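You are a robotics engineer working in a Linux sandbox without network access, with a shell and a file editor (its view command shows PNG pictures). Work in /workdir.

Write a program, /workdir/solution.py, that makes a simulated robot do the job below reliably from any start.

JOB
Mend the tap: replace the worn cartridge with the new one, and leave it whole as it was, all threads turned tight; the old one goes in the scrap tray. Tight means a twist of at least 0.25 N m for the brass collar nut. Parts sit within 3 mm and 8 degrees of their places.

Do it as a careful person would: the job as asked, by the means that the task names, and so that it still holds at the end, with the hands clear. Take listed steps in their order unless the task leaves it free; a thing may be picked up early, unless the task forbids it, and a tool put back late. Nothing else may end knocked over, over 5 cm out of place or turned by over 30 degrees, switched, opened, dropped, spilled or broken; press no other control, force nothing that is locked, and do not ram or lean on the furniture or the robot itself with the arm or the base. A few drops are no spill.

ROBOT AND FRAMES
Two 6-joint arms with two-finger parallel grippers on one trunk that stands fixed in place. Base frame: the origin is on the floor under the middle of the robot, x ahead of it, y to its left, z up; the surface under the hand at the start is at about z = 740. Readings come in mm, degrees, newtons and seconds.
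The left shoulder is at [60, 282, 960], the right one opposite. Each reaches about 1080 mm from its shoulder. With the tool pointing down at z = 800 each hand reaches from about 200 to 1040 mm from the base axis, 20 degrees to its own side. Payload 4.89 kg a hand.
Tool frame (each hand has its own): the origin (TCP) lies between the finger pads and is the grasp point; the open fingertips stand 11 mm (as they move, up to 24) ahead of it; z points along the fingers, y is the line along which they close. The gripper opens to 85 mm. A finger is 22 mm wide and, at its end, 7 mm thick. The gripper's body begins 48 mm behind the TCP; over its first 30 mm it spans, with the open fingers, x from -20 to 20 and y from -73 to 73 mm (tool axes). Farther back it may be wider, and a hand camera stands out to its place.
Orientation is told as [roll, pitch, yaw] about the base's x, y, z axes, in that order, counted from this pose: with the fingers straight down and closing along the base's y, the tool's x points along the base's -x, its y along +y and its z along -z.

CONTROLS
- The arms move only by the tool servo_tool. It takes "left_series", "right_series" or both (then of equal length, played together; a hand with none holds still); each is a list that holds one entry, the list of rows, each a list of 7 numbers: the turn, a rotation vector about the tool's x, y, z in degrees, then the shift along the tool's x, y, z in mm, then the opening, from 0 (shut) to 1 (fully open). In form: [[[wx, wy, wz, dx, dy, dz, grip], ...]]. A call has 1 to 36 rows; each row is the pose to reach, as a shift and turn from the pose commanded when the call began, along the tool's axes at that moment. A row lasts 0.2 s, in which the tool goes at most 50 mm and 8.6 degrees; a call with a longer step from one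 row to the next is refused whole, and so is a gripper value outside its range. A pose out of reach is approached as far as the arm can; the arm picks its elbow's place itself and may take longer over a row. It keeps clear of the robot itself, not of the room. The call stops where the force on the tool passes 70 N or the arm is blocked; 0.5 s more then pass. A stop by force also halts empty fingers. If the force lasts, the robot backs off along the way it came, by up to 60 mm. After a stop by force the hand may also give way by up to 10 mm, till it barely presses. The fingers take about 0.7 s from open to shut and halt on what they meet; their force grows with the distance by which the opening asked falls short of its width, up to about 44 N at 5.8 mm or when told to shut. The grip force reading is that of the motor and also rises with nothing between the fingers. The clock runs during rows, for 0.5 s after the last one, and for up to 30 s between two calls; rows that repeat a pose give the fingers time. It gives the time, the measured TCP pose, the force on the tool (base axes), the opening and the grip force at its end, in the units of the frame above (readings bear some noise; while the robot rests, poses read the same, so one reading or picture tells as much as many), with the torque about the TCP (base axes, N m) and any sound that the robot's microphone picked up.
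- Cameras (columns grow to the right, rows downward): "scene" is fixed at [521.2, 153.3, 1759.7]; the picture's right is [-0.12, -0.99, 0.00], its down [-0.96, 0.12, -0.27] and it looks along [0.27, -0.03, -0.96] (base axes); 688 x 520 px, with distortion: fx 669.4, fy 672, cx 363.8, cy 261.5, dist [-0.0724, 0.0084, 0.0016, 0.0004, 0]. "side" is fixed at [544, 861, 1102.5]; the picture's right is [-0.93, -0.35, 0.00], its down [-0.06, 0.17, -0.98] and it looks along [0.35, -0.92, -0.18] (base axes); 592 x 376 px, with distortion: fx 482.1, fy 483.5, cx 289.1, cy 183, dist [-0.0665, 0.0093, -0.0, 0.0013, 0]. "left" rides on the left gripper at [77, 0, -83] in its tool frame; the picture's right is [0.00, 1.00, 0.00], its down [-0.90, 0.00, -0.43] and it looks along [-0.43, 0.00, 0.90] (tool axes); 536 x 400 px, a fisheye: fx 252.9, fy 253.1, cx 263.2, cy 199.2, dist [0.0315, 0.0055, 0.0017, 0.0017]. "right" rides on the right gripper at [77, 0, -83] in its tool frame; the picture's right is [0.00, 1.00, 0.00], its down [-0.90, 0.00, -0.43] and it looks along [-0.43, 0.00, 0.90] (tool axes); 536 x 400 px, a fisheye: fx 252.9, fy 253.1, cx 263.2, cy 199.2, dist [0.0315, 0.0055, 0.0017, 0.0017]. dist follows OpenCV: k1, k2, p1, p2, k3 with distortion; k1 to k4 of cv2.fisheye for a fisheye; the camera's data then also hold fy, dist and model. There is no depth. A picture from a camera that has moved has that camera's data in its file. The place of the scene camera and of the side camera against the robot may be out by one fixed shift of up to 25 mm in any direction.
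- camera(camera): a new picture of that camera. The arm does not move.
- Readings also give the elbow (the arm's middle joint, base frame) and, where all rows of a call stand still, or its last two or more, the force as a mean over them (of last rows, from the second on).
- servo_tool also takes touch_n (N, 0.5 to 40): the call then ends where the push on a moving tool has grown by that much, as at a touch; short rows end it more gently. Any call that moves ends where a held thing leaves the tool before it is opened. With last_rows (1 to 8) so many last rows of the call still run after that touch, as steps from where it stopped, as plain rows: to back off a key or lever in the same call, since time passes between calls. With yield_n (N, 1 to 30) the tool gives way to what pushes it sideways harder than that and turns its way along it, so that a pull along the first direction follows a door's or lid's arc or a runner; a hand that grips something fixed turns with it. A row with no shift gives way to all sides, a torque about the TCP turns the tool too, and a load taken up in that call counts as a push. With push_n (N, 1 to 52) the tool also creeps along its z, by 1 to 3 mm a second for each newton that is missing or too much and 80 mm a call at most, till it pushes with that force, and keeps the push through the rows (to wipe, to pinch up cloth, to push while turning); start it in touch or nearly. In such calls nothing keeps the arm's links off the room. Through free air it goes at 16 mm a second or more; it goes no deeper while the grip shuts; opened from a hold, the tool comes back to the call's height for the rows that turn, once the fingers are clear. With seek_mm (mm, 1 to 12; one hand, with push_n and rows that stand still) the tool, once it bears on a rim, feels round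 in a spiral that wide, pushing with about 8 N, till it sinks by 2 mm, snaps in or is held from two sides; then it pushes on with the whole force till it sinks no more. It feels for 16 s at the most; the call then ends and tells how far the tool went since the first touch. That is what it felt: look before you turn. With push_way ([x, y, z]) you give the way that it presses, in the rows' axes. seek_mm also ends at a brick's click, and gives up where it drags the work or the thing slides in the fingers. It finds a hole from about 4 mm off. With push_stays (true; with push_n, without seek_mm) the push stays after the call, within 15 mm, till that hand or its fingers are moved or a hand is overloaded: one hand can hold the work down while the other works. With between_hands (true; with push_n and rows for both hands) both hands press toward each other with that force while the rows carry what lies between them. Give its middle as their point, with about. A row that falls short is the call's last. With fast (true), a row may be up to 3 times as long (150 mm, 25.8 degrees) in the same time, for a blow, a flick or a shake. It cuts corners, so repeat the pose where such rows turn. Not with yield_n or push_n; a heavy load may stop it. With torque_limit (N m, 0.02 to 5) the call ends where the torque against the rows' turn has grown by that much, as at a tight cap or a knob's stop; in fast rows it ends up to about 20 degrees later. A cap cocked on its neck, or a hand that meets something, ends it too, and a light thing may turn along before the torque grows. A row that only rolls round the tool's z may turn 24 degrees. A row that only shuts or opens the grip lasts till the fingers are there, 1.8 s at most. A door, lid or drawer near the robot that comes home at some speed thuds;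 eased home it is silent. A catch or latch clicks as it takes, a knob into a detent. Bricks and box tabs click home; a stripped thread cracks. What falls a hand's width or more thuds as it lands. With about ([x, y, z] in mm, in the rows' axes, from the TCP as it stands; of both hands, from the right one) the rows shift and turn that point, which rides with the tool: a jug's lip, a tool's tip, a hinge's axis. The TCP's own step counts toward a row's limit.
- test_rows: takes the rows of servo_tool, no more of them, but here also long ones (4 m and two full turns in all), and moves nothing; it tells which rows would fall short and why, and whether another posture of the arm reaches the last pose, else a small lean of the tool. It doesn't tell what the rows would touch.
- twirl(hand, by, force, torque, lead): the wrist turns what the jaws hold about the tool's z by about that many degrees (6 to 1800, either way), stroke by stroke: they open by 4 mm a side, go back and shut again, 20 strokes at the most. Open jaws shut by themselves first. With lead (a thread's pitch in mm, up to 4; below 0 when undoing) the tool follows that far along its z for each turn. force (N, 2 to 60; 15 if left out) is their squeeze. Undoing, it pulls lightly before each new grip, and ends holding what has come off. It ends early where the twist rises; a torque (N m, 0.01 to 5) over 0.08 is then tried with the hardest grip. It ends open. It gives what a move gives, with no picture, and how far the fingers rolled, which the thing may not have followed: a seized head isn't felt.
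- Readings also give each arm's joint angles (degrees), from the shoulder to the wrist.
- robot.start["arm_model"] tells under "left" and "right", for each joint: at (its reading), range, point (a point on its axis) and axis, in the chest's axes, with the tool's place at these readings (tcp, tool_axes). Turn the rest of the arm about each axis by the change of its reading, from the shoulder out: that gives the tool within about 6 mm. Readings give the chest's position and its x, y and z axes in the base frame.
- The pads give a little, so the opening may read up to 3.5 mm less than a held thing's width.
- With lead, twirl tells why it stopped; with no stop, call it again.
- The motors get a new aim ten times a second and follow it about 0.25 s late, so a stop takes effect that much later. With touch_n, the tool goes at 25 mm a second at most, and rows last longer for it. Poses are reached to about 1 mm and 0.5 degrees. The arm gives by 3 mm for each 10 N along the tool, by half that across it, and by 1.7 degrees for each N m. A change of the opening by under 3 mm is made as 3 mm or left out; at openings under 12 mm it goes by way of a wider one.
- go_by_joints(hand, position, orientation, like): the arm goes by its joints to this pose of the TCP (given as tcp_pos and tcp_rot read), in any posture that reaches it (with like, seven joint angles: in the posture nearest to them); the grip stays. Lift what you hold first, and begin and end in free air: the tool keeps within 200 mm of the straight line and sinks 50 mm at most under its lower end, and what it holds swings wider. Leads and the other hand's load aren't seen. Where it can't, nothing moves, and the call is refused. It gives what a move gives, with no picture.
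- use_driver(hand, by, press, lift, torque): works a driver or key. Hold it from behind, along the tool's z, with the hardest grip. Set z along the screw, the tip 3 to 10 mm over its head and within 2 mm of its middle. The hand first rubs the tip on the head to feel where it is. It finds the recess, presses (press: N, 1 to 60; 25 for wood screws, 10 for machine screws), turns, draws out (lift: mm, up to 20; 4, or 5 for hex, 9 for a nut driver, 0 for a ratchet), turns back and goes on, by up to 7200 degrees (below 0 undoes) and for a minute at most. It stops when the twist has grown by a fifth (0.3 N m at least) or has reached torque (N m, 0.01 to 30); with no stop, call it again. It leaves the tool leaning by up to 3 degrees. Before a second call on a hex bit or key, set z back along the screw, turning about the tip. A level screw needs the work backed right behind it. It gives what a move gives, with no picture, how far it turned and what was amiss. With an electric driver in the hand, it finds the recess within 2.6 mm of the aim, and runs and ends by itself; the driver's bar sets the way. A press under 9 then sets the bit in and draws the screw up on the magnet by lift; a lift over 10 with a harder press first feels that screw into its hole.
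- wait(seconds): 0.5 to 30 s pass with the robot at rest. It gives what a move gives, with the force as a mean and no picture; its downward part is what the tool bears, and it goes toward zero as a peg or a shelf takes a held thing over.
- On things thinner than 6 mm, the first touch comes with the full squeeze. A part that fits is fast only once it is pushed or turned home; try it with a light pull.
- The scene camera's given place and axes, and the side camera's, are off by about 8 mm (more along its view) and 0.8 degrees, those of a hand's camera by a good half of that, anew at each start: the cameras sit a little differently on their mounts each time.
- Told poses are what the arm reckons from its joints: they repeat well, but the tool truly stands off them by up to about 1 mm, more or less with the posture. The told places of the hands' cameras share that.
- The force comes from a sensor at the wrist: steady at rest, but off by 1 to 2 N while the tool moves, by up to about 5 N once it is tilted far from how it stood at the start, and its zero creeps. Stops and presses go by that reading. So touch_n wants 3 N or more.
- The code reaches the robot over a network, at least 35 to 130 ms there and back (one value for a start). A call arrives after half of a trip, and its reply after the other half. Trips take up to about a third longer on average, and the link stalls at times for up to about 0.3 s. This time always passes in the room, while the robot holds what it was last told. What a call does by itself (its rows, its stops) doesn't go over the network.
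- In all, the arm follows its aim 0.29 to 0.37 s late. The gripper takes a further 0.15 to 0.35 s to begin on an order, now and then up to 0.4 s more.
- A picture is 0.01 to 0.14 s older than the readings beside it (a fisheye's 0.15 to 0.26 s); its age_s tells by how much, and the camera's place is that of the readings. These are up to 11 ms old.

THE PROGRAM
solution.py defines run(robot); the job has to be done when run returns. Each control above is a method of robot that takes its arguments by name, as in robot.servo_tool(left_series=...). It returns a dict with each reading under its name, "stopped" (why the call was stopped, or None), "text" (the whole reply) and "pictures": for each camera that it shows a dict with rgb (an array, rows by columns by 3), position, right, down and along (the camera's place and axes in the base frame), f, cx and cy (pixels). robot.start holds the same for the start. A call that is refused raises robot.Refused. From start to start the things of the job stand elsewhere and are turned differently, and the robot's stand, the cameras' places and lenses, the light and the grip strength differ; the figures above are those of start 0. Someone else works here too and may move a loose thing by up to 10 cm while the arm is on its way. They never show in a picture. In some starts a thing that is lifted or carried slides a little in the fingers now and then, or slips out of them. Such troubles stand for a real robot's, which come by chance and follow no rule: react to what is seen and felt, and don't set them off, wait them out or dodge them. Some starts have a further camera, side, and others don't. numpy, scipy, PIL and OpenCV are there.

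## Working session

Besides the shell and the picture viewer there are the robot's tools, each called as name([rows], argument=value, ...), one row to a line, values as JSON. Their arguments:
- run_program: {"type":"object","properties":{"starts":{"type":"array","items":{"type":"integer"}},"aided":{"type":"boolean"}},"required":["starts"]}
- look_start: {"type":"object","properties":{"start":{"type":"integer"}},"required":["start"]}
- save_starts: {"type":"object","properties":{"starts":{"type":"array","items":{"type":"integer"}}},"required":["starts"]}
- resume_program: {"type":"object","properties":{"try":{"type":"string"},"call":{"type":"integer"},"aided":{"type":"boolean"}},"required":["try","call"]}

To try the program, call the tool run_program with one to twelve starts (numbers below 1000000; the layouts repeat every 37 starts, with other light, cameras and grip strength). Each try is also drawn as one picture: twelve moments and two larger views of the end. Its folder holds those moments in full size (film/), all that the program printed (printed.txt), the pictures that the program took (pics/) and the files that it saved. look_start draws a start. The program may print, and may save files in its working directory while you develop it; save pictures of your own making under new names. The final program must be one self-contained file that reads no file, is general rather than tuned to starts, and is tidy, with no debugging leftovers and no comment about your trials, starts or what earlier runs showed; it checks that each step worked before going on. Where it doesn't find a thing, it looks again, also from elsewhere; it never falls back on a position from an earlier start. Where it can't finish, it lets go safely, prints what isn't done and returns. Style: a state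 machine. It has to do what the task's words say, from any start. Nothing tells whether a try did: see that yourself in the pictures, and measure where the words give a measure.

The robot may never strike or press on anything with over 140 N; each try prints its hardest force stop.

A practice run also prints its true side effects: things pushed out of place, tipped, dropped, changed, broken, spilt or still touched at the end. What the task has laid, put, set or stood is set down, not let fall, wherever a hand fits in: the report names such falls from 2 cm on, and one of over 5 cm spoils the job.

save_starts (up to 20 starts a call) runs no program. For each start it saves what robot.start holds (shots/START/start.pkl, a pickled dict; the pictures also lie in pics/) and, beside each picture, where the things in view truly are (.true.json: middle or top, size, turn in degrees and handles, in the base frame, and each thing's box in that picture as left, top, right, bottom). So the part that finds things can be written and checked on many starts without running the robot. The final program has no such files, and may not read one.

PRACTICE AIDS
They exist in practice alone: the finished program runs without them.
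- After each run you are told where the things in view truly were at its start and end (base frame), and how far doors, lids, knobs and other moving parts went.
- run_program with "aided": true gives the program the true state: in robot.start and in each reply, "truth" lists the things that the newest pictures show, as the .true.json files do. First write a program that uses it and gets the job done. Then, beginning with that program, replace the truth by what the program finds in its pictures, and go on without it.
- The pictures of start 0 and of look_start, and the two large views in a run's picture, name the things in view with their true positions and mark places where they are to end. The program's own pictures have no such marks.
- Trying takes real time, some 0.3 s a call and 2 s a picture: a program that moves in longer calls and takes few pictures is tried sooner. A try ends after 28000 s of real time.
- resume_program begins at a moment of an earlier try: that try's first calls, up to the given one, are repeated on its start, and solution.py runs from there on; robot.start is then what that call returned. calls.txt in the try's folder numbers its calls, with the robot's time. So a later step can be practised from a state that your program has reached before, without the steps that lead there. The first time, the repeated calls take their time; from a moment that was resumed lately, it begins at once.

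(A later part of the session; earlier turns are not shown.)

View /workdir/tmp/a.png

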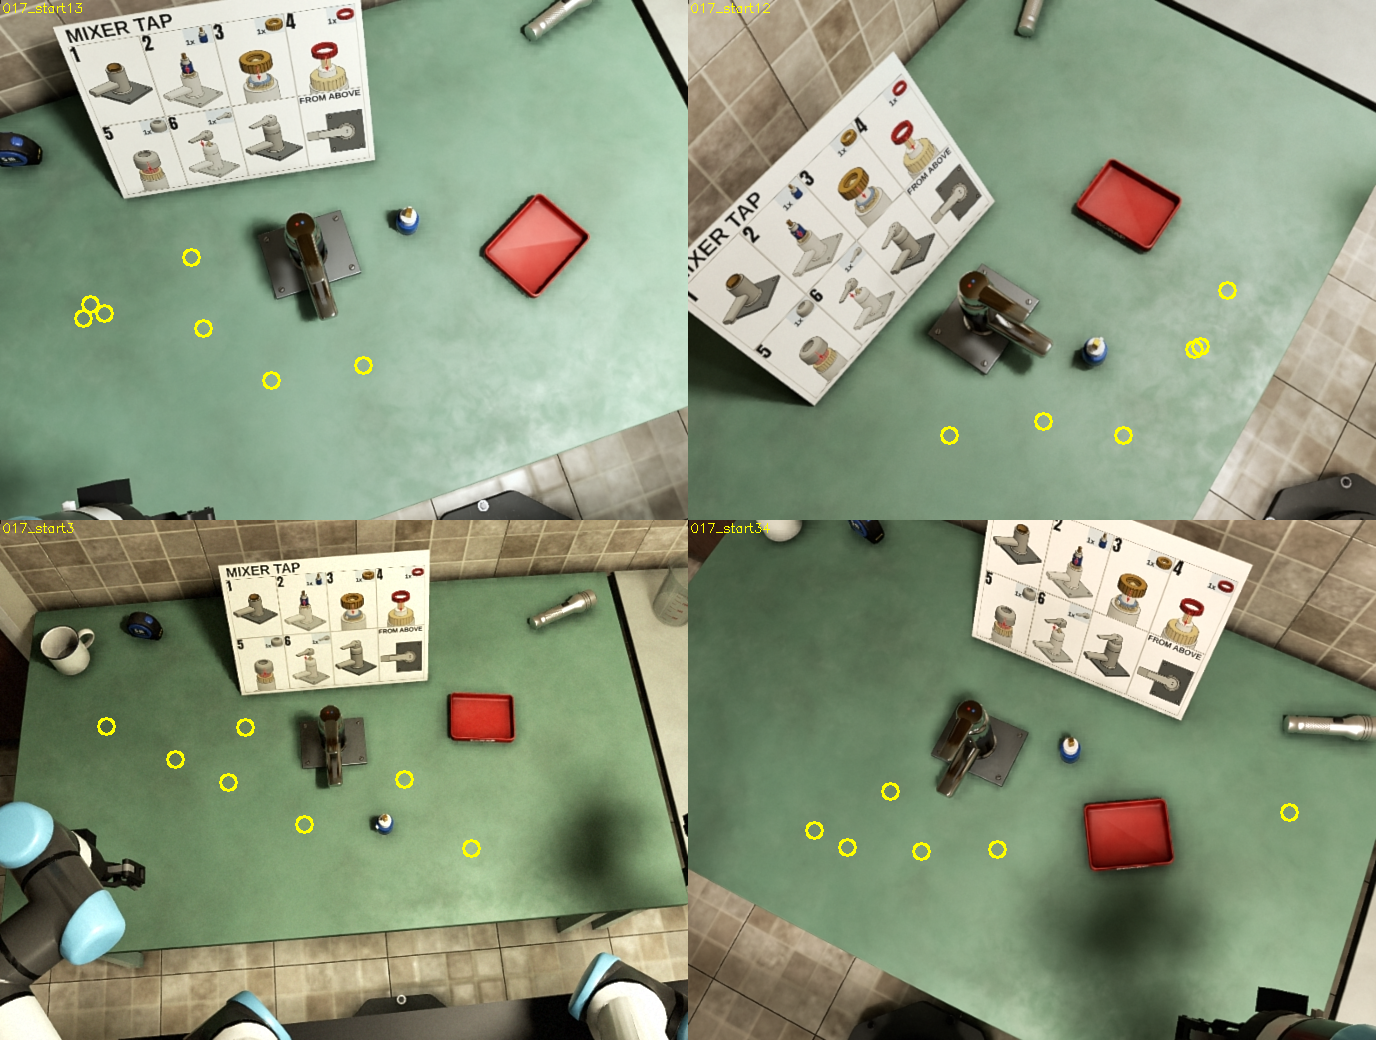

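```bash
cd /workdir && ls && cat build.sh ed.py && wc -l src/*.py && cat src/00_head.py src/10_vision.py
```

```text
build.sh
ed.py
exp1.py
exp10.py
exp11.py
exp2.py
exp3.py
exp4.py
exp5.py
exp6.py
exp7.py
exp8.py
exp9.py
lg
lib0.py
lib1.py
ln
mont.py
pics
runs
shots
solution.py
src
start0
tmp
#!/bin/bash
cd /workdir
if [ "$1" = final ]; then cat src/[0-3]*.py > solution.py; else cat src/[0-3]*.py src/90_dev.py $1 > solution.py; fi
python3 -c "import ast;ast.parse(open('solution.py').read())"; wc -l solution.py
def sub(f,*pairs):
    f='/workdir/src/'+{'h':'00_head.py','v':'10_vision.py','a':'20_arm.py','p':'25_parts.py','j':'30_job.py','d':'90_dev.py'}[f]
    s=open(f).read()
    for a,b in zip(pairs[::2],pairs[1::2]):
        assert s.count(a)==1,(s.count(a),a)
        s=s.replace(a,b)
    open(f,'w').write(s)
   57 src/00_head.py
  295 src/10_vision.py
  192 src/20_arm.py
  106 src/25_parts.py
  582 src/30_job.py
   72 src/90_dev.py
 1304 total
"""Mend a mixer tap: strip it, swap its cartridge and build it up again.

Lengths are in mm, angles in degrees, forces in N.  The frame of a thing stands on
its foot with z up; its spout, handle or lug points along -x.  A hand of the same
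yaw thus closes across that feature and has its camera on that side.
"""
import itertools
import math
from dataclasses import dataclass
from enum import Enum, auto

import cv2
import numpy as np
from scipy.optimize import least_squares
from scipy.spatial.transform import Rotation

BENCH_Z = 740.0
TRAVEL_Z = BENCH_Z + 186    # a hand at this height clears the tap with all that it holds
CAMERA_ARM = 77.0           # how far a hand's camera stands out from the hand's axis
FINGERTIP = 23.6            # how far the nearly shut fingertips stand ahead of the hand's pose
PINCH = 15.6                # how far the point of the pads that grips stands ahead of it
FULL_OPENING = 85.0
UP = np.array([0.0, 0.0, 1.0])


def rotation(axes, angles):
    return Rotation.from_euler(axes, angles, degrees=True).as_matrix()


def wrap(angle, period=360.0):
    return (angle + period / 2) % period - period / 2


def heading(yaw):
    return np.array([math.cos(math.radians(yaw)), math.sin(math.radians(yaw))])


def bearing(vector):
    return math.degrees(math.atan2(vector[1], vector[0]))


def at(xy, z):
    return np.array([xy[0], xy[1], z], float)


def turned(xy, yaw):
    return np.asarray(xy) @ rotation("z", yaw)[:2, :2].T


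def length(vectors):
    return np.linalg.norm(vectors, axis=-1)


def ramp(values, low, high):
    return np.clip((values - low) / (high - low), 0.0, 1.0)


# ---------------------------------------------------------------------------- seeing

def colour_classes(image):
    """How much each pixel is of each colour (0 to 1), judged against the green bench."""
    red, green, blue = cv2.split(image)
    on_bench = (green > 1.02 * np.maximum(red, blue)) & (green > 30)
    bench = np.median(image[on_bench] if on_bench.any() else image.reshape(-1, 3), axis=0)
    red, green, blue = cv2.split((image / np.maximum(bench, 1) + 0.05).astype(np.float32))
    redness, blueness = np.log(red / green), np.log(blue / green)
    classes = {
        "red": ramp(redness, 0.6, 1.1) * ramp(redness + blueness, 0.3, 0.7),
        "blue": ramp(blueness, 0.2, 0.45) * ramp(blueness - redness, 0.1, 0.4),
        "brass": ramp(-blueness, 0.15, 0.45) * ramp(redness, 0.15, 0.3) * ramp(-redness, -1.3, -1.0),
    }
    classes["warm"] = ramp(redness, 0.08, 0.2) * (1 - classes["red"])
    classes["white"] = classes["warm"] * ramp(green, 0.6, 1.1)
    classes["grey"] = classes["warm"] * (1 - classes["brass"])
    classes["brown"] = classes["warm"] * ramp(redness - blueness, 0.25, 0.5)
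    classes["bench"] = (1 - ramp(redness, 0.08, 0.2)) * (1 - classes["blue"]) * ramp(green, 0.08, 0.2)
    tint = redness - blueness
    tint -= cv2.GaussianBlur(tint, (0, 0), 6)
    classes["red dot"] = ramp(tint, 0.05, 0.25) * ramp(redness, 0.3, 0.5) * ramp(blueness, -0.5, -0.25)
    classes["blue dot"] = ramp(-tint, 0.05, 0.25) * ramp(blueness - redness, -0.1, 0.1)
    classes["plain"] = 1 - ramp(abs(tint), 0.08, 0.2)
    classes.update({f"not {colour}": 1 - classes[colour] for colour in ("red", "blue", "warm")})
    return classes


class View:
    """A picture and its camera; trim corrects the camera's told place (mm) and axes (degrees)."""

    def __init__(self, picture, trim=np.zeros(6)):
        self.picture = picture
        self.image = cv2.GaussianBlur(np.asarray(picture["rgb"], np.float32), (0, 0), 0.7)
        self.classes = colour_classes(self.image)
        self.set_trim(trim)

    def set_trim(self, trim):
        told = np.column_stack([self.picture[axis] for axis in ("right", "down", "along")])
        self.position = np.asarray(self.picture["position"]) + told @ trim[:3]
        self.axes = told @ Rotation.from_rotvec(trim[3:], degrees=True).as_matrix()

    def project(self, points):
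        """The pixels (column, row) of points of the base frame."""
        lens = self.picture
        local = (points - self.position) @ self.axes
        depth = np.maximum(local[..., 2], 1e-3)
        x, y = local[..., 0] / depth, local[..., 1] / depth
        radius = np.hypot(x, y) + 1e-9
        k = list(lens.get("dist", ())) + [0.0] * 5
        if lens.get("model") == "fisheye":
            angle = np.arctan(radius)
            scale = angle * np.polyval([k[3], k[2], k[1], k[0], 1], angle ** 2) / radius
            x, y = x * scale, y * scale
        else:
            r2 = np.minimum(radius ** 2, 2.0)
            scale = np.polyval([k[4], k[1], k[0], 1], r2)
            x, y = (x * scale + 2 * k[2] * x * y + k[3] * (r2 + 2 * x * x),
                    y * scale + 2 * k[3] * x * y + k[2] * (r2 + 2 * y * y))
        return np.stack([lens["cx"] + lens["f"] * x, lens["cy"] + lens.get("fy", lens["f"]) * y], -1)

    def colour_at(self, colour, points):
        return sample(self.classes[colour], self.project(points))


def sample(image, pixels):
    """The image's values at a two-dimensional array of pixels; 0 outside of it."""
    return cv2.remap(image, pixels.astype(np.float32), None, cv2.INTER_LINEAR)


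def grid(centre, reach, step, z=0.0):
    """Points of a level square about centre."""
    ticks = step * np.arange(-round(reach / step), round(reach / step) + 1)
    x, y = np.meshgrid(centre[0] + ticks, centre[1] + ticks)
    return np.dstack([x, y, np.full(x.shape, z)])


def disc(inner, outer, x0=0.0, y0=0.0):
    return lambda x, y: (np.hypot(x - x0, y - y0) >= inner) & (np.hypot(x - x0, y - y0) <= outer)


def strip(start, end, half_width, y0=0.0):
    return lambda x, y: (x >= start) & (x <= end) & (abs(y - y0) <= half_width)


def border(half_x, half_y, width):
    return lambda x, y: abs(np.maximum(abs(x) - half_x, abs(y) - half_y) - width / 2) <= width / 2


@dataclass
class Look:
    """What a thing looks like: level patches (height, shape, colour) within a radius."""
    radius: float
    period: float           # the turn after which it looks the same; 0 if it is round
    patches: list


@dataclass
class Sighting:
    xy: np.ndarray
    yaw: float = 0.0
    score: float = 0.0


TAP_LOOK = Look(125, 360, [
    (6, strip(-52, 52, 67), "warm"), (62, strip(-117, -65, 10), "warm"), (145, strip(-80, 15, 9), "warm"),
    (0, strip(60, 72, 75), "bench"), (0, strip(-72, -60, 75), "bench"),
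    (0, strip(-60, 60, 6, 81), "bench"), (0, strip(-60, 60, 6, -81), "bench")])
TRAY_LOOK = Look(115, 180, [(14, strip(-68, 68, 53), "red"), (14, border(73, 58, 12), "not red")])
LEVER_LOOK = Look(22, 360, [
    (23, disc(0, 2, 4, 4), "red dot"), (23, disc(0, 2, 4, -4), "blue dot"), (23, disc(4, 6, 4, 4), "plain"),
    (23, disc(4, 6, 4, -4), "plain"), (23, disc(11, 19), "plain")])
LEVER_FLIPPED_LOOK = Look(66, 360, [
    (24, disc(0, 22, -38), "outline"), (24, disc(0, 6, -38), "outline"), (24, disc(8, 20, -38), "grey"),
    (7, strip(-18, 47, 11.5), "outline"), (7, strip(-10, 44, 8), "grey")])
LEVER_SIDE_LOOKS = {side: Look(92, 360, [
    (26, strip(-22, 22, 11.5), "outline"), (38, strip(-16, 16, 9), "grey"),
    (28, strip(20, 85, 4, -side * 11), "outline"), (32, strip(25, 80, 2.5, -side * 11), "grey"),
    (9, strip(30, 70, 4, side * 4), "not warm"), (9, strip(-20, 70, 4, -side * 24), "not warm"),
    (9, strip(-20, 20, 4, side * 20), "not warm")]) for side in (-1, 1)}
DOME_LOOK = Look(33, 0, [(28, disc(15, 24), "grey"), (19, disc(0, 27), "outline"), (31, disc(0, 14), "outline")])
DOME_FLIPPED_LOOK = Look(33, 0, [
    (32, disc(20, 24), "not warm"), (32, disc(0, 26.5), "outline"), (1, disc(0, 14), "outline"),
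    (2, disc(15, 19), "grey")])
DOME_EDGE_LOOK = Look(42, 180, [
    (27, strip(-16, 16, 25), "outline"), (48, strip(-12, 12, 14), "grey"),
    (9, strip(22, 28, 20), "not warm"), (9, strip(-28, -22, 20), "not warm"),
    (9, strip(-12, 12, 3, 36), "not warm"), (9, strip(-12, 12, 3, -36), "not warm")])
RING_LOOK = Look(24, 0, [(7, disc(13, 17), "red"), (7, disc(0, 17.3), "outline"), (7, disc(0, 13), "outline")])
RING_EDGE_LOOK = Look(28, 180, [
    (28, strip(-3, 3, 15), "red"), (17, strip(8, 14, 17), "not red"), (17, strip(-14, -8, 17), "not red"),
    (9, disc(0, 3, 0, 23), "not red"), (9, disc(0, 3, 0, -23), "not red"), (22, strip(-4, 4, 17), "outline")])
NUT_LOOK = Look(30, 0, [
    (17, disc(14, 24), "brass"), (17, disc(0, 24.2), "outline"), (17, disc(0, 13.3), "outline"),
    (17, disc(0, 20.5), "no outline")])
NUT_FLIPPED_LOOK = Look(30, 0, [
    (12, disc(14, 24), "brass"), (17, disc(0, 24.2), "outline"), (2, disc(0, 13.3), "outline"),
    (17, disc(0, 20.5), "outline")])
NUT_EDGE_LOOK = Look(32, 180, [(40, strip(-7, 7, 20), "brass"), (30, strip(-8.5, 8.5, 24), "outline")])
NEW_LOOK = Look(34, 0, [
    (32, disc(13, 18), "blue"), (51, disc(0, 12), "white"), (68, disc(0, 4), "warm"), (25, disc(26, 32), "not blue")])
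NEW_LYING_LOOK = Look(56, 360, [
    (28, strip(-13, 13, 14), "blue"), (26, strip(20, 31, 10), "grey"), (22, strip(35, 50, 3), "warm")])
WORN_LOOK = Look(24, 0, [(40, disc(0, 16), "brown"), (68, disc(0, 4), "brass"), (34, disc(0, 17.5), "outline")])
WORN_LYING_LOOK = Look(56, 360, [
    (28, strip(-13, 13, 14), "brown"), (20, strip(-18, 18, 17.5), "outline"), (20, strip(18, 33, 12.5), "outline"),
    (22, strip(20, 50, 3), "warm")])


def edge_field(image):
    """The edges of an image as two maps: strength times cosine and sine of twice their direction."""
    down, right = np.gradient(np.atleast_3d(image), axis=(0, 1))
    return np.array([(right ** 2 - down ** 2).sum(axis=2), (2 * right * down).sum(axis=2)], np.float32)


def evidence(view, kind, points):
    """Maps of what a patch of that kind looks for, over a level grid of points."""
    if "outline" not in kind:
        return [view.colour_at(kind, points)]
    field = edge_field(np.log(sample(view.image, view.project(points)) + 25))
    return field / (np.hypot(*field) + 0.004)


def agreement(maps, mask, kind):
    """How well a patch agrees with the maps at each place; about 1 where it fits."""
    kernels = edge_field(cv2.GaussianBlur(mask, (0, 0), 0.7)) if "outline" in kind else mask[None]
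    kernels = kernels / np.linalg.norm(kernels, axis=0).sum()
    share = np.clip(sum(cv2.filter2D(layer, -1, kernel) for layer, kernel in zip(maps, kernels)), 0, 1)
    return {"outline": share / 0.7, "no outline": 1 - share}.get(kind, share)


def match(view, look, centre, reach, step, foot_z, yaws=None, shun=()):
    """The best place of a look within reach of centre, outside the circles (xy, radius) to shun."""
    places = grid(centre, reach + look.radius, step)
    maps = [evidence(view, kind, places + UP * (foot_z + height)) for height, _, kind in look.patches]
    allowed = np.abs(places[..., :2] - centre).max(axis=-1) <= reach
    for xy, radius in shun:
        allowed &= length(places[..., :2] - xy) > radius
    if yaws is None:
        yaws = np.arange(0, look.period or 1, 7.5)
    best = Sighting(np.array(centre, float))
    for yaw in yaws:
        local = grid((0, 0), look.radius, step) @ rotation("z", yaw)
        score = allowed.astype(np.float32)
        for layers, (_, shape, kind) in zip(maps, look.patches):
            score *= agreement(layers, shape(local[..., 0], local[..., 1]).astype(np.float32), kind)
        peak = np.unravel_index(score.argmax(), score.shape)
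        if np.cbrt(score[peak]) > best.score:
            best = Sighting(places[peak][:2], wrap(yaw), float(np.cbrt(score[peak])))
    return best


def spot(view, look, centre, reach, foot_z, shun=()):
    """Match a look roughly over the whole area, then finely at the best place."""
    rough = match(view, look, centre, reach, max(1.0, look.radius / 35), foot_z, shun=shun)
    return match(view, look, rough.xy, 4, 1.0, foot_z, rough.yaw + np.arange(-6, 7, 1.5) if look.period else None)


def arc(radius, z, start=0.0, end=360.0, x0=0.0, y0=0.0):
    """An edge: rows of a point and a second point just beside it, about 1 mm apart."""
    count = max(12, round(radius * math.radians(end - start)))
    angles = np.radians(np.linspace(start, end, count, endpoint=False))[:, None] + [0.0, 0.01]
    return np.dstack([x0 + radius * np.cos(angles), y0 + radius * np.sin(angles), np.full(angles.shape, z)])


def line(start, end, spacing=1.0):
    start, end = np.array(start, float), np.array(end, float)
    shares = np.linspace(0, 1, round(length(end - start) / spacing))[:, None] + [0.0, 0.001]
    return start + shares[..., None] * (end - start)


def outline(half_x, half_y, z, spacing):
    x, y = 0.8 * half_x, 0.8 * half_y
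    return np.vstack([line((side * half_x, -y, z), (side * half_x, y, z), spacing) for side in (-1, 1)]
                     + [line((-x, side * half_y, z), (x, side * half_y, z), spacing) for side in (-1, 1)])


def edge_normals(view, edges):
    pixels = view.project(edges)
    tangents = pixels[:, 1] - pixels[:, 0]
    return pixels[:, 0], tangents[:, ::-1] * [1, -1] / length(tangents)[:, None]


def contrast(view, pixels, normals):
    return length(sample(view.image, pixels + 0.6 * normals) - sample(view.image, pixels - 0.6 * normals))


def trace(view, placed, start, spread, reaches=(4.0, 2.5, 1.5)):
    """Fit the edges placed(values) to the picture, from start +- spread.

    Gives the values and the share of the edges that the picture bears out.
    """
    start = values = np.array(start, float)
    for reach in reaches:
        pixels, normals = edge_normals(view, placed(values))
        steps = np.arange(-reach, reach + 0.01, 0.1)
        strength = contrast(view, pixels[:, None] + steps[:, None] * normals[:, None], normals[:, None])
        best = (strength * (1 - 0.3 * (steps / reach) ** 2)).argmax(axis=1)
        found = pixels + steps[best, None] * normals
        weights = ramp(strength[np.arange(len(best)), best], 3, 15) * (abs(steps[best]) < reach - 0.15)

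        def misses(trial):
            return ((view.project(placed(trial)[:, 0]) - found) * normals).sum(axis=1)

        values = least_squares(lambda trial: np.r_[weights * misses(trial), 0.5 * (trial - start) / spread],
                               values, loss="cauchy", f_scale=reach / 3).x
    return values, float(np.mean((weights > 0.3) & (abs(misses(values)) < 0.8)))


def trace_upright(view, edges, guess, foot_z, turn=20.0):
    """Sharpen the sighting of a thing that stands upright at a known height."""
    def placed(values):
        return edges @ rotation("z", values[2]).T + at(values[:2], foot_z)

    values, share = trace(view, placed, [*guess.xy, guess.yaw], np.array([3.0, 3.0, turn]))
    return Sighting(values[:2], values[2], share)


def lug_sighting(view, xy):
    """The yaw of the upright new cartridge, from its light lug; the score is 1 if nothing else is like it."""
    yaws = np.arange(360)
    rim = np.array([[at(xy - radius * heading(yaw), BENCH_Z + 36) for radius in (17.5, 18.5, 19.5)] for yaw in yaws])
    lightness = np.log(sample(view.image, view.project(rim))[..., 0].mean(axis=1) + 25)

    def sector(start, end):
        return np.mean([np.roll(lightness, -shift) for shift in range(start, end + 1)], axis=0)

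    peaks = (sector(-5, 5) + sector(-9, 9)) / 2 - np.maximum(sector(-26, -14), sector(14, 26))
    yaw = float(peaks.argmax())
    rival = peaks[abs(wrap(yaws - yaw)) > 25].max()
    return Sighting(xy, wrap(yaw), 1 - max(rival, 0.03) / max(peaks.max(), 0.03))


def fit_trim(views, marks):
    """The camera trim under which the marks, one fixed point as each view placed it, agree."""
    pixels = [view.project(mark) for view, mark in zip(views, marks)]

    def misses(values):
        for view in views:
            view.set_trim(values[:6])
        seen = [view.project(at(values[6:], marks[0][2])) for view in views]
        return np.r_[np.ravel(np.subtract(seen, pixels)) / 0.3, values[:3] / 4.0, values[3:6] / 0.4]

    values = least_squares(misses, np.r_[np.zeros(6), np.mean(marks, axis=0)[:2]]).x
    worst = 0.3 * abs(misses(values)[:-6]).max()
    return values[:6], values[6:], worst


PLATE_EDGES = outline(55, 70, 6, 2.0)
DOT_EDGES = np.vstack([arc(2, 23, x0=4, y0=side) for side in (-4, 4)])
DOME_EDGES = np.vstack([arc(14, 31.5), arc(27, 19)])
RING_EDGES = np.vstack([arc(13, 8), arc(17.5, 8)])
NUT_EDGES = np.vstack([arc(13.3, 17), arc(24.2, 17)])
CARTRIDGE_EDGES = np.vstack([arc(17.5, 36), arc(12.5, 51)])
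```

```bash
cd /workdir && cat src/20_arm.py src/25_parts.py
```

```text
# ---------------------------------------------------------------------------- moving

class Dropped(Exception):
    """The hand has lost what it held."""


class Blocked(Exception):
    """A move was stopped on its way."""


class Stuck(Exception):
    """The job cannot go on."""


def pose_at(xy, z, yaw=0.0, lean=0.0):
    """A pose with the fingers down; a lean above 0 lowers the camera's side."""
    return np.array([xy[0], xy[1], z, 0.0, -lean, yaw])


def tool_axes(pose):
    return rotation("xyz", pose[3:]) @ np.diag([-1.0, 1.0, -1.0])


def at_height(pose, z):
    return np.r_[pose[:2], z, pose[3:]]


def drawn_back(pose, distance):
    return np.r_[pose[:3] - distance * tool_axes(pose)[:, 2], pose[3:]]


def pinching(xy, height, yaw, lean):
    """The pose in which the pads grip a point at that height over the bench."""
    return drawn_back(pose_at(xy, BENCH_Z + height, yaw, lean), PINCH)


def steps(start, goal, step, turn=8.0):
    way = goal - start
    count = max(1, math.ceil(length(way[:3]) / step), math.ceil(length(way[3:]) / turn))
    return list(np.linspace(start, goal, count + 1)[1:])


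def hand_points(opening):
    """Points on the fingers, body and camera of a hand, in its tool frame."""
    gap = opening / 2
    levels = [(22, 11, gap, gap + 7), (5, 11, gap, gap + 10), (-15, 14, gap, gap + 18),
              (-35, 18, gap, min(gap + 38, 73)), (-48, 20, 0, 70), (-72, 20, 0, 70), (-85, 38, 0, 45),
              (-130, 40, 0, 40)]
    points = [(x, side * y, z) for z, half, inner, outer in levels
              for x in (-half, 0, half) for y in np.linspace(inner, outer, 4) for side in (-1, 1)]
    return np.array(points + [(x, y, -68) for x in (55, 77, 99) for y in (-22, 0, 22)])


class Arm:
    """One arm.  Poses are [x, y, z, roll, pitch, yaw]; aim is the one last commanded."""

    SPAN = 814.0            # from the shoulder to the first joint of the wrist, all but stretched
    OFFSET = 134.0          # of the wrist from the plane of the forearm
    WRIST = 100.0           # from that joint to the hand's axis
    HAND = 242.0            # from there to the hand's pose

    def __init__(self, robot, side):
        self.robot, self.side = robot, side
        self.pivot = np.add(robot.start["chest position"], robot.start["arm_model"][side]["point"][0])
        self.trim = np.zeros(6)
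        self.opening = FULL_OPENING
        self.held_width = None
        self.sounds = []
        self.read(robot.start)
        self.aim = self.pose

    def read(self, reply):
        self.joints = reply[f"{self.side}_joint angles"]
        self.width = reply[f"{self.side}_width"]
        self.stopped = reply.get("stopped") or ""
        if reply.get("heard"):
            self.sounds.append(reply["heard"])
        self.pose = np.r_[reply[f"{self.side}_tcp_pos"], reply[f"{self.side}_tcp_rot"]]
        wound = self.joints[6] - self.joints[0]
        self.pose[5] = wound + wrap(self.pose[5] - wound)

    def azimuth(self, xy):
        return bearing(xy - self.pivot[:2])

    def wrist(self, pose):
        """The middles of the wrist's last two joints and of its first."""
        fingers = tool_axes(pose)[:, 2]
        last = pose[:3] - self.HAND * fingers
        offset = math.copysign(self.OFFSET, self.pivot[1]) / max(length(last[:2] - self.pivot[:2]), self.OFFSET)
        outward = heading(self.azimuth(last[:2]) + math.degrees(math.asin(offset)))
        cos, sin = heading(bearing([-fingers[2], fingers[:2] @ outward]))
        second = last - self.WRIST * at(cos * outward, sin)
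        return np.array([last, second, second + at(turned(outward, 90), 0) * math.copysign(self.OFFSET, offset)])

    def spare_reach(self, pose):
        """By how much the stretched arm would reach beyond a pose."""
        span = self.wrist(pose)[2] - self.pivot
        return math.sqrt(self.SPAN ** 2 - span[2] ** 2) - length(span[:2])

    def nearest(self, pose):
        return pose + np.r_[min(0.0, self.spare_reach(pose)) * heading(self.azimuth(pose[:2])), np.zeros(4)]

    def play(self, poses, **guard):
        axes = tool_axes(self.aim)
        rows = [np.r_[Rotation.from_matrix(axes.T @ tool_axes(pose)).as_rotvec(degrees=True),
                      (pose[:3] - self.aim[:3]) @ axes, self.opening / FULL_OPENING].tolist() for pose in poses]
        self.read(self.robot.servo_tool(**{f"{self.side}_series": [rows]}, **guard))
        way = poses[-1] - self.aim
        if "row's line" in self.stopped and way.any():
            self.aim = self.aim + way * ((self.pose - self.aim) @ way) / (way @ way)
        elif self.stopped or "push_n" in guard:
            self.aim = self.pose
        else:
            self.aim = poses[-1]
        self.check_hold()

    def check_hold(self):
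        if self.held_width and (self.width < self.held_width - 5 or "left the tool" in self.stopped):
            self.held_width, self.aim = None, self.pose
            raise Dropped

    def follow(self, poses, **guard):
        """Go through the poses; tells whether nothing stopped the hand."""
        while poses:
            count = sum(length(pose[3:] - self.aim[3:]) < 170 for pose in poses[:36])
            self.play(poses[:count], **guard)
            if self.stopped:
                return False
            poses = poses[count:]
        return True

    def go(self, poses, **guard):
        if not self.follow(poses, **guard):
            raise Blocked

    def move(self, goal, step=40.0, turn=8.0, **guard):
        return self.follow(steps(self.aim, goal, step, turn), **guard)

    def rise(self, by, step=40.0, **guard):
        return self.move(at_height(self.aim, self.aim[2] + by), step, **guard)

    def feel_down(self, z, force=5.0, step=2.0):
        """Sink to z or until the hand bears on something with that force; gives the height reached."""
        self.move(at_height(self.aim, z), step, touch_n=force)
        return self.pose[2]

    def press(self, force):
        self.play([self.aim] * 14, push_n=force)
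        self.rise(12, 4.0)

    def travel(self, goal):
        """Rise to the height of a pose, then go to it, or as near to it as the arm reaches."""
        if self.aim[2] < goal[2] - 1:
            self.go(steps(self.aim, self.nearest(at_height(self.aim, goal[2])), 40.0))
        self.go([self.nearest(pose) for pose in steps(self.aim, self.nearest(goal), 40.0)])

    def settle(self):
        """Command the aim outright, which rids it of the errors that relative moves gather."""
        self.read(self.robot.go_by_joints(hand=self.side, position=self.aim[:3].tolist(),
                                          orientation=wrap(self.aim[3:]).tolist(), like=list(self.joints)))
        self.check_hold()

    def park(self):
        self.travel(pose_at(self.pivot[:2] + [320, math.copysign(60, self.pivot[1])], self.pivot[2] + 120))

    def open_to(self, opening):
        self.opening, self.held_width = opening, None
        self.play([self.aim])

    def grip(self, width, tolerance=3.0):
        """Shut the fingers; tells whether they hold something of that width."""
        self.open_to(0.0)
        if abs(self.width - width) < tolerance:
            self.held_width = min(width, self.width)
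        return self.held_width is not None

    def twirl(self, **settings):
        self.held_width = None
        self.read(self.robot.twirl(hand=self.side, **settings))
        self.aim = self.pose
        self.opening = min(self.width, FULL_OPENING)

    def look(self):
        self.play([self.aim])
        return View(self.robot.camera(camera=self.side)["pictures"][self.side], self.trim)

    def look_down_at(self, xy, yaw=None, z=TRAVEL_Z):
        yaw = self.azimuth(xy) if yaw is None else yaw
        self.travel(pose_at(xy + CAMERA_ARM * heading(yaw), z, yaw))
        return self.look()


# ---------------------------------------------------------------------------- the parts

class Place(Enum):
    TAP = "on the tap"
    BENCH = "on the bench"
    TRAY = "in the scrap tray"
    HAND = "in the hand"


ANY_WAY = tuple(range(-180, 180, 10))
ACROSS = (0, 180)


@dataclass(eq=False)
class Lie:
    """A way in which a part rests on the bench.  On its side, it has its top towards +x."""
    look: Look
    height: float
    width: float            # where it is gripped
    hold: float             # height of the upright hand that grips it
    twists: tuple = ANY_WAY  # yaws of the hand, less its own, at which it can be gripped
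    turns: tuple = ()       # quarter turns that stand it up: x, height before and height after of the point gripped
    spine: tuple = (0, 0)   # from and to which x it stretches, less its radius
    topple: int = 0         # the way along y in which it has to be pushed over instead


@dataclass(eq=False)
class Part:
    name: str
    lies: list              # the upright one first
    edges: np.ndarray
    seat: float             # height of its foot over the bench when it sits on the tap
    radius: float
    feeler: float           # opening at which the fingertips bear on its top
    entry: float            # if it catches higher than this over its seat, it has missed
    push_fit: bool = False
    snaps: bool = False
    place: Place = Place.TAP
    home_z: float = None    # the height of its foot as felt before it came off
    xy: np.ndarray = None
    yaw: float = 0.0
    twist: float = 0.0      # the yaw, less its own, and the lean of the hand that holds it
    lean: float = 0.0
    true: bool = False      # whether it is held well enough known to be fitted

    def __post_init__(self):
        self.upright = self.lie = self.lies[0]

    @property
    def extent(self):
        return self.radius + max(map(abs, self.lie.spine))

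    def spine(self):
        return self.xy + np.linspace(*self.lie.spine, 7)[:, None] * heading(self.yaw)

    def grip_pose(self, xy, yaw):
        """The pose of the hand that holds it, were it resting on the bench there."""
        height = self.lie.hold - PINCH + 9 * abs(heading(self.lean)[1])
        return pinching(xy, height, yaw + self.twist, self.lean)


def tap_parts():
    """Lever, dome cover, stop ring, collar nut, worn cartridge and new cartridge."""
    lever = [Lie(LEVER_LOOK, 23, 44, 25, (0, -20, 20, 160, 180, 200), spine=(-65, 0)),
             Lie(LEVER_FLIPPED_LOOK, 25, 24.5, 24.5, ACROSS, ((0, 15, 60), (9, 60, 19)), (-38, 27))]
    lever += [Lie(look, 44, 23, 34, ACROSS, spine=(0, 65), topple=side) for side, look in LEVER_SIDE_LOOKS.items()]
    dome = [Lie(DOME_LOOK, 31, 54, 24),
            Lie(DOME_FLIPPED_LOOK, 32, 54, 30, turns=((0, 20, 27), (4, 27, 16))),
            Lie(DOME_EDGE_LOOK, 54, 54, 38, ACROSS, ((0, 27, 16),))]
    ring = [Lie(RING_LOOK, 8, 33.6, 24.5),
            Lie(RING_EDGE_LOOK, 34, 33.6, 30, ACROSS, ((11, 17, 15),))]
    nut = [Lie(NUT_LOOK, 17, 48.4, 24),
           Lie(NUT_FLIPPED_LOOK, 17, 48.4, 24, turns=((0, 15, 24), (13, 24, 15))),
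           Lie(NUT_EDGE_LOOK, 48, 48.4, 36, ACROSS, ((6, 24, 15),))]
    worn = [Lie(WORN_LOOK, 70, 25, 62.5), Lie(WORN_LYING_LOOK, 38, 36, 28, ACROSS, spine=(0, 34))]
    new = [Lie(NEW_LOOK, 70, 25, 62.5), Lie(NEW_LYING_LOOK, 38, 36, 28, ACROSS, ((-2, 17.5, 16),), (0, 34))]
    return [
        Part("lever", lever, DOT_EDGES, seat=121, radius=22, feeler=20, entry=10.5, push_fit=True, snaps=True),
        Part("dome cover", dome, DOME_EDGES, seat=88, radius=27, feeler=28, entry=12, push_fit=True, snaps=True),
        Part("stop ring", ring, RING_EDGES, seat=105, radius=17, feeler=28, entry=8),
        Part("collar nut", nut, NUT_EDGES, seat=88, radius=24, feeler=34, entry=13),
        Part("worn cartridge", worn, CARTRIDGE_EDGES, seat=66, radius=20, feeler=0, entry=30, push_fit=True),
        Part("new cartridge", new, CARTRIDGE_EDGES, seat=66, radius=20, feeler=0, entry=30, push_fit=True,
             place=Place.BENCH),
    ]


@dataclass
class Obstacle:
    """All within a radius of a level line, between two heights over the bench."""
    start: np.ndarray
    end: np.ndarray
    radius: float
    top: float
    bottom: float = -math.inf

    def beside(self, xy):
        way = self.end - self.start
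        share = np.clip((xy - self.start) @ way / max(way @ way, 1e-9), 0, 1)
        return length(xy - self.start - share[..., None] * way) - self.radius

    def distance(self, points):
        heights = points[:, 2] - BENCH_Z
        return np.max([self.beside(points[:, :2]), heights - self.top, self.bottom - heights], axis=0).min()
```

```bash
cd /workdir && sed -n 1,300p src/30_job.py
```

```text
# ---------------------------------------------------------------------------- the job

class State(Enum):
    SURVEY = auto()
    GAUGE = auto()
    CHOOSE = auto()
    TAKE_OFF = auto()
    LAY_DOWN = auto()
    SCRAP = auto()
    CHECK_SCRAP = auto()
    FIND = auto()
    STAND_UP = auto()
    PICK_UP = auto()
    FIT = auto()
    TIGHTEN = auto()
    CHECK_SEAT = auto()
    RECOVER = auto()
    LET_GO = auto()
    WITHDRAW = auto()
    END = auto()


NUT_PITCH = 1.5
NUT_THREAD = 5.0            # how far the nut sinks from resting on its thread to tight
NUT_TORQUE = 0.6            # N m
STROKE = 300.0              # turn of the wrist with one grip on the nut
PUSH = 52.0                 # force that takes a push fit home
LEANS = (-52.0, 38.0)       # of the hand, before and after it gives a part a quarter turn
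PATIENCE = 40               # choices that one step of the plan may take


class Repair:
    def __init__(self, robot):
        self.robot = robot
        self.arms = [Arm(robot, side) for side in ("left", "right")]
        self.arm = self.fitter = self.arms[0]
        self.parts = tap_parts()
        self.lever, self.dome, self.ring, self.nut, self.worn, self.new = self.parts
        covers = [self.lever, self.dome, self.ring, self.nut]
        self.plan = ([(part, Place.BENCH) for part in covers] + [(self.worn, Place.TRAY), (self.new, Place.TAP)]
                     + [(part, Place.TAP) for part in reversed(covers)])
        self.part, self.goal = self.plan[0]
        self.choices = 0
        self.false_taps = []
        self.taken_spots = []
        self.turning_spot = None

    def run(self):
        handlers = {
            State.SURVEY: self.survey, State.GAUGE: self.gauge, State.CHOOSE: self.choose,
            State.TAKE_OFF: self.take_off, State.LAY_DOWN: self.lay_down, State.SCRAP: self.scrap,
            State.CHECK_SCRAP: self.check_scrap, State.FIND: self.find, State.STAND_UP: self.stand_up,
            State.PICK_UP: self.pick_up, State.FIT: self.fit, State.TIGHTEN: self.tighten,
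            State.CHECK_SEAT: self.check_seat, State.RECOVER: self.recover, State.LET_GO: self.let_go,
            State.WITHDRAW: self.withdraw,
        }
        ways_out = {State.LET_GO: State.WITHDRAW, State.WITHDRAW: State.END}
        state = State.SURVEY
        while state is not State.END:
            try:
                state = handlers[state]()
            except Dropped:
                print(f"The {self.part.name} slipped out of the fingers.")
                state = ways_out.get(state, State.RECOVER)
            except Blocked:
                print(f"The {self.arm.side} arm met something on its way.")
                state = ways_out.get(state, State.WITHDRAW if state in (State.SURVEY, State.GAUGE) else State.CHOOSE)
            except (Stuck, self.robot.Refused) as trouble:
                print(f"Cannot go on: {trouble}.")
                state = ways_out.get(state, State.LET_GO)
        for part, goal in self.plan:
            print(f"Not done: {part.name} to be put {goal.value}.")
        if not self.plan:
            print("The tap is mended.")

    # ------------------------------------------------------------------------ states

    def survey(self):
        """Find the tap, the tray and the new cartridge roughly."""
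        self.scene = self.look_over_bench()
        middle = np.array([700.0, 0.0])
        self.tap = match(self.scene, TAP_LOOK, middle, 650, 5, BENCH_Z, np.arange(-60, 61, 5), self.false_taps)
        self.tray = match(self.scene, TRAY_LOOK, middle, 650, 6, BENCH_Z)
        self.new.xy = match(self.scene, NEW_LOOK, self.tap.xy, 450, 2.5, BENCH_Z).xy
        self.arm = self.fitter = max(self.arms, key=lambda arm: arm.spare_reach(pose_at(self.tap.xy, TRAVEL_Z)))
        return State.GAUGE

    def gauge(self):
        """Measure the tap, and with it the hand's camera, on the two dots of the lever."""
        arm, foot_z = self.arm, BENCH_Z + self.lever.seat
        views = [arm.look_down_at(self.tap.xy, self.tap.yaw, TRAVEL_Z + 100)]
        tap = match(views[0], TAP_LOOK, self.tap.xy, 80, 2.5, BENCH_Z, self.tap.yaw + np.arange(-14, 15, 2))
        hub = match(views[0], LEVER_LOOK, tap.xy, 25, 0.7, foot_z, [tap.yaw])
        views.append(arm.look_down_at(hub.xy, tap.yaw))
        for turn in (-100, 100, 0):
            arm.travel(pose_at(hub.xy, TRAVEL_Z, tap.yaw + turn))
            views.append(arm.look())
        hubs = [match(view, LEVER_LOOK, hub.xy, 30, 0.5, foot_z, [tap.yaw]) for view in views]
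        dots = [trace_upright(view, DOT_EDGES, seen, foot_z) for view, seen in zip(views, hubs)]
        marks = [at(seen.xy + 4 * heading(seen.yaw), foot_z + self.lever.upright.height) for seen in dots]
        trim, mark, worst = fit_trim(views, marks)
        if min(seen.score for seen in hubs[1:]) < 0.3 or worst > 2.0:
            self.false_taps.append((self.tap.xy, 20 * len(self.false_taps)))
            if len(self.false_taps) > 5:
                raise Stuck("the tap is not to be found")
            return State.SURVEY
        arm.trim, tap.xy = trim, mark - 4 * heading(tap.yaw)
        tap.yaw = trace_upright(views[0], PLATE_EDGES, tap, BENCH_Z).yaw
        tap.xy = mark - 4 * heading(tap.yaw)
        shift = tap.xy - self.tap.xy
        self.scene.position += at(shift, 0)
        self.tap, self.tray.xy, self.new.xy = tap, self.tray.xy + shift, self.new.xy + shift
        return State.CHOOSE

    def choose(self):
        """Pick the next state from where the part in turn is and where it has to go."""
        if not self.plan:
            return State.WITHDRAW
        self.part, self.goal = part, goal = self.plan[0]
        self.choices += 1
        if self.choices > PATIENCE:
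            raise Stuck(f"the {part.name} will not go {goal.value}")
        if part.place is not Place.HAND:
            return State.TAKE_OFF if part.place is Place.TAP else State.FIND
        if goal is Place.TRAY and self.arm is self.scrapper() and not part.lean:
            return State.SCRAP
        if goal is Place.TAP and self.arm is self.fitter and part.true:
            return State.FIT
        return State.LAY_DOWN

    def take_off(self):
        """Pull the part off the tap; the nut is unscrewed first."""
        arm, part = self.use(self.fitter), self.part
        foot_z = self.feel_foot()
        if part.home_z is None:
            if abs(foot_z - BENCH_Z - part.seat) > 5:
                raise Stuck(f"the {part.name} is not felt on the tap")
            part.home_z = foot_z
        elif foot_z < part.home_z - 2:
            return State.RECOVER
        self.straddle(foot_z)
        if not (arm.grip(part.upright.width, 5.0) and (part is not self.nut or self.unscrew())
                and arm.rise(min(30, TRAVEL_Z - arm.aim[2]), 2.5)):
            arm.open_to(part.upright.width + 20)
            return State.CHOOSE
        part.place, part.lie, part.twist, part.lean, part.true = Place.HAND, part.upright, 0.0, 0.0, False
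        self.new.home_z = self.worn.home_z
        return State.CHOOSE

    def lay_down(self):
        """Set the part on a bare spot in reach of the arm that needs it next, or where it can be stood up."""
        arm, part = self.arm, self.part
        if self.goal is Place.TAP and part.lie is not part.upright:
            xy = self.turning_spot = self.bare_spot([arm], 150, 330)
            yaw = arm.azimuth(xy) + math.copysign(90, -arm.pivot[1])
        else:
            xy, yaw = self.bare_spot([arm, self.user()], 75, 185), self.tap.yaw
        pose = self.unwound(part.grip_pose(xy, yaw))
        self.carry(pose)
        if not self.set_down(pose):
            self.taken_spots.append((xy, 30))
            return State.CHOOSE
        part.xy, part.yaw = xy, yaw
        return self.step_done() if self.goal is Place.BENCH else State.CHOOSE

    def scrap(self):
        """Set the worn cartridge in the tray, with a last look that the tray is still there."""
        self.find_tray()
        if self.arm is not self.scrapper():
            return State.CHOOSE
        pose = self.tray_pose(self.arm)
        self.carry(pose)
        if self.in_tray(self.arm.look(), "bench") > 0.15 and self.choices < 5 or not self.set_down(pose):
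            return State.CHOOSE
        self.part.xy = self.tray.xy
        return State.CHECK_SCRAP

    def check_scrap(self):
        if self.in_tray(self.find_tray(), "warm") < 0.04:
            return State.CHOOSE
        self.part.place = Place.TRAY
        return self.step_done()

    def find(self):
        """Look for the loose part, from straight above where the arm reaches, and see how it lies."""
        part = self.part
        best = None
        for xy in self.likely_places():
            best = max(filter(None, [best, self.look_for_part(xy)]), key=lambda found: found[0].score)
            if best[0].score > 0.62:
                break
        seen, part.lie, view = best
        if seen.score < 0.5:
            raise Stuck(f"the {part.name} is not to be found")
        part.xy, part.yaw, part.true = seen.xy, seen.yaw if part.lie.look.period else part.yaw, False
        arm = self.use(self.picker(part.xy))
        if not arm.trim.any():
            self.trim_camera()
            return State.CHOOSE
        if part.lie is part.upright:
            self.measure(view, seen)
        elif self.turning_spot is not None and length(part.xy - self.turning_spot) < 50:
            if not part.lie.look.period or abs(wrap(part.yaw - arm.azimuth(part.xy) - 90, 180)) < 25:
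                return State.STAND_UP
        if self.goal is Place.BENCH and length(part.xy - self.tray.xy) > 110:
            return self.step_done()
        return State.PICK_UP

    def stand_up(self):
        """Turn a fallen part back onto its foot, a quarter at a time, keeping it between the fingers."""
        arm, part, lie = self.arm, self.part, self.part.lie
        if lie.topple:
            way = lie.topple * heading(part.yaw + 90)
            arm.opening = 0.0
            self.approach(self.unwound(pinching(part.xy - 30 * way, lie.height, part.yaw, 0)), 0)
            arm.move(arm.aim + np.r_[55 * way, np.zeros(4)], 5.0, touch_n=15)
            return State.CHOOSE
        arm.opening = lie.width + 20
        for number, (x, before, after) in enumerate(lie.turns):
            xy = part.xy + x * heading(part.yaw)
            start = self.unwound(pinching(xy, before, part.yaw, LEANS[0]))
            swing = np.linspace(*LEANS, 19)
            if number == 0:
                self.approach(start, 30)
            else:
                arm.go([pinching(xy, before, start[5], lean) for lean in swing[::-1]])
            arm.move(start, 4.0, touch_n=6)
            if not arm.grip(lie.width):
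                break
            arm.rise(12, 6.0)
            heights = np.linspace(before, after, len(swing)) + 12
            arm.go([pinching(xy, height, start[5], lean) for height, lean in zip(heights, swing)])
            arm.feel_down(arm.aim[2] - 18, 4.0, 1.5)
            arm.open_to(lie.width + 4)
        arm.open_to(lie.width + 20)
        arm.move(drawn_back(arm.aim, 70), 15.0)
        return State.CHOOSE

    def pick_up(self):
        """Take the part from the bench, with a last look that it is still there."""
        arm, part, lie = self.arm, self.part, self.part.lie
        pose = self.plan_grip()
        opening = arm.opening
        self.approach(pose, lie.height + FINGERTIP + 10 - lie.hold)
        if self.choices % 3:
            seen = match(arm.look(), lie.look, part.xy, 40, 1, BENCH_Z, [part.yaw])
            if seen.score < 0.2 or length(seen.xy - part.xy) > 8:
                return State.CHOOSE
        arm.move(pose, 4.0, touch_n=5)
        short = length(arm.pose[:3] - pose[:3])
        if short > 9 or not arm.grip(lie.width, 4.0):
            arm.open_to(opening)
            arm.move(drawn_back(pose, 70), 15.0)
            return State.CHOOSE
        part.place = Place.HAND
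        part.true = part.true and not part.lean and short < 2.5
        self.lift_out()
        return State.CHOOSE

    def fit(self):
        """Lower the part onto the tap, feeling round if it catches, and push it home."""
        arm, part = self.arm, self.part
        home = self.unwound(pose_at(self.tap.xy, part.home_z + part.upright.hold, self.tap.yaw + part.twist))
        self.carry(home)
        arm.settle()
        shifts = [(0, 0, turn) for turn in ((0, 4, -4) if part is self.lever else (0,))]
        for dx, dy, turn in shifts + [(1.5, 0, 0), (-1.5, 0, 0), (0, 1.5, 0), (0, -1.5, 0), (3, 0, 0), (-3, 0, 0)]:
            arm.move(pose_at(self.tap.xy + turned((dx, dy), home[5]), arm.aim[2], home[5] + turn))
            if arm.feel_down(home[2] - 10, 6.0, 2.5) < home[2] + part.entry:
                break
            arm.rise(4)
        else:
            part.true = False
            return State.CHOOSE
        if part.push_fit:
            arm.feel_down(min(home[2], arm.aim[2]) - 14, 30.0, 1.5)
        arm.open_to(part.upright.width + 20)
        part.place = Place.TAP
        return State.TIGHTEN if part is self.nut else State.CHECK_SEAT

    def tighten(self):
        """Run the nut down, if it rests square on its thread, until it takes the torque."""
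        arm, part = self.arm, self.part
        foot_z = self.feel_foot()
        if not -2 < foot_z - part.home_z < NUT_THREAD + 2:
            return State.CHOOSE
        self.straddle(foot_z)
        for _ in range(4):
            arm.twirl(by=1800, force=30, lead=NUT_PITCH, torque=NUT_TORQUE)
            if "torque asked for" in arm.stopped:
                return State.CHECK_SEAT
        return State.CHOOSE

    def check_seat(self):
        """The part has to sit as deep as it did at first; press on it until it has snapped in."""
        arm, part = self.arm, self.part
        excess = self.feel_foot() - part.home_z
        for _ in range(2):
```

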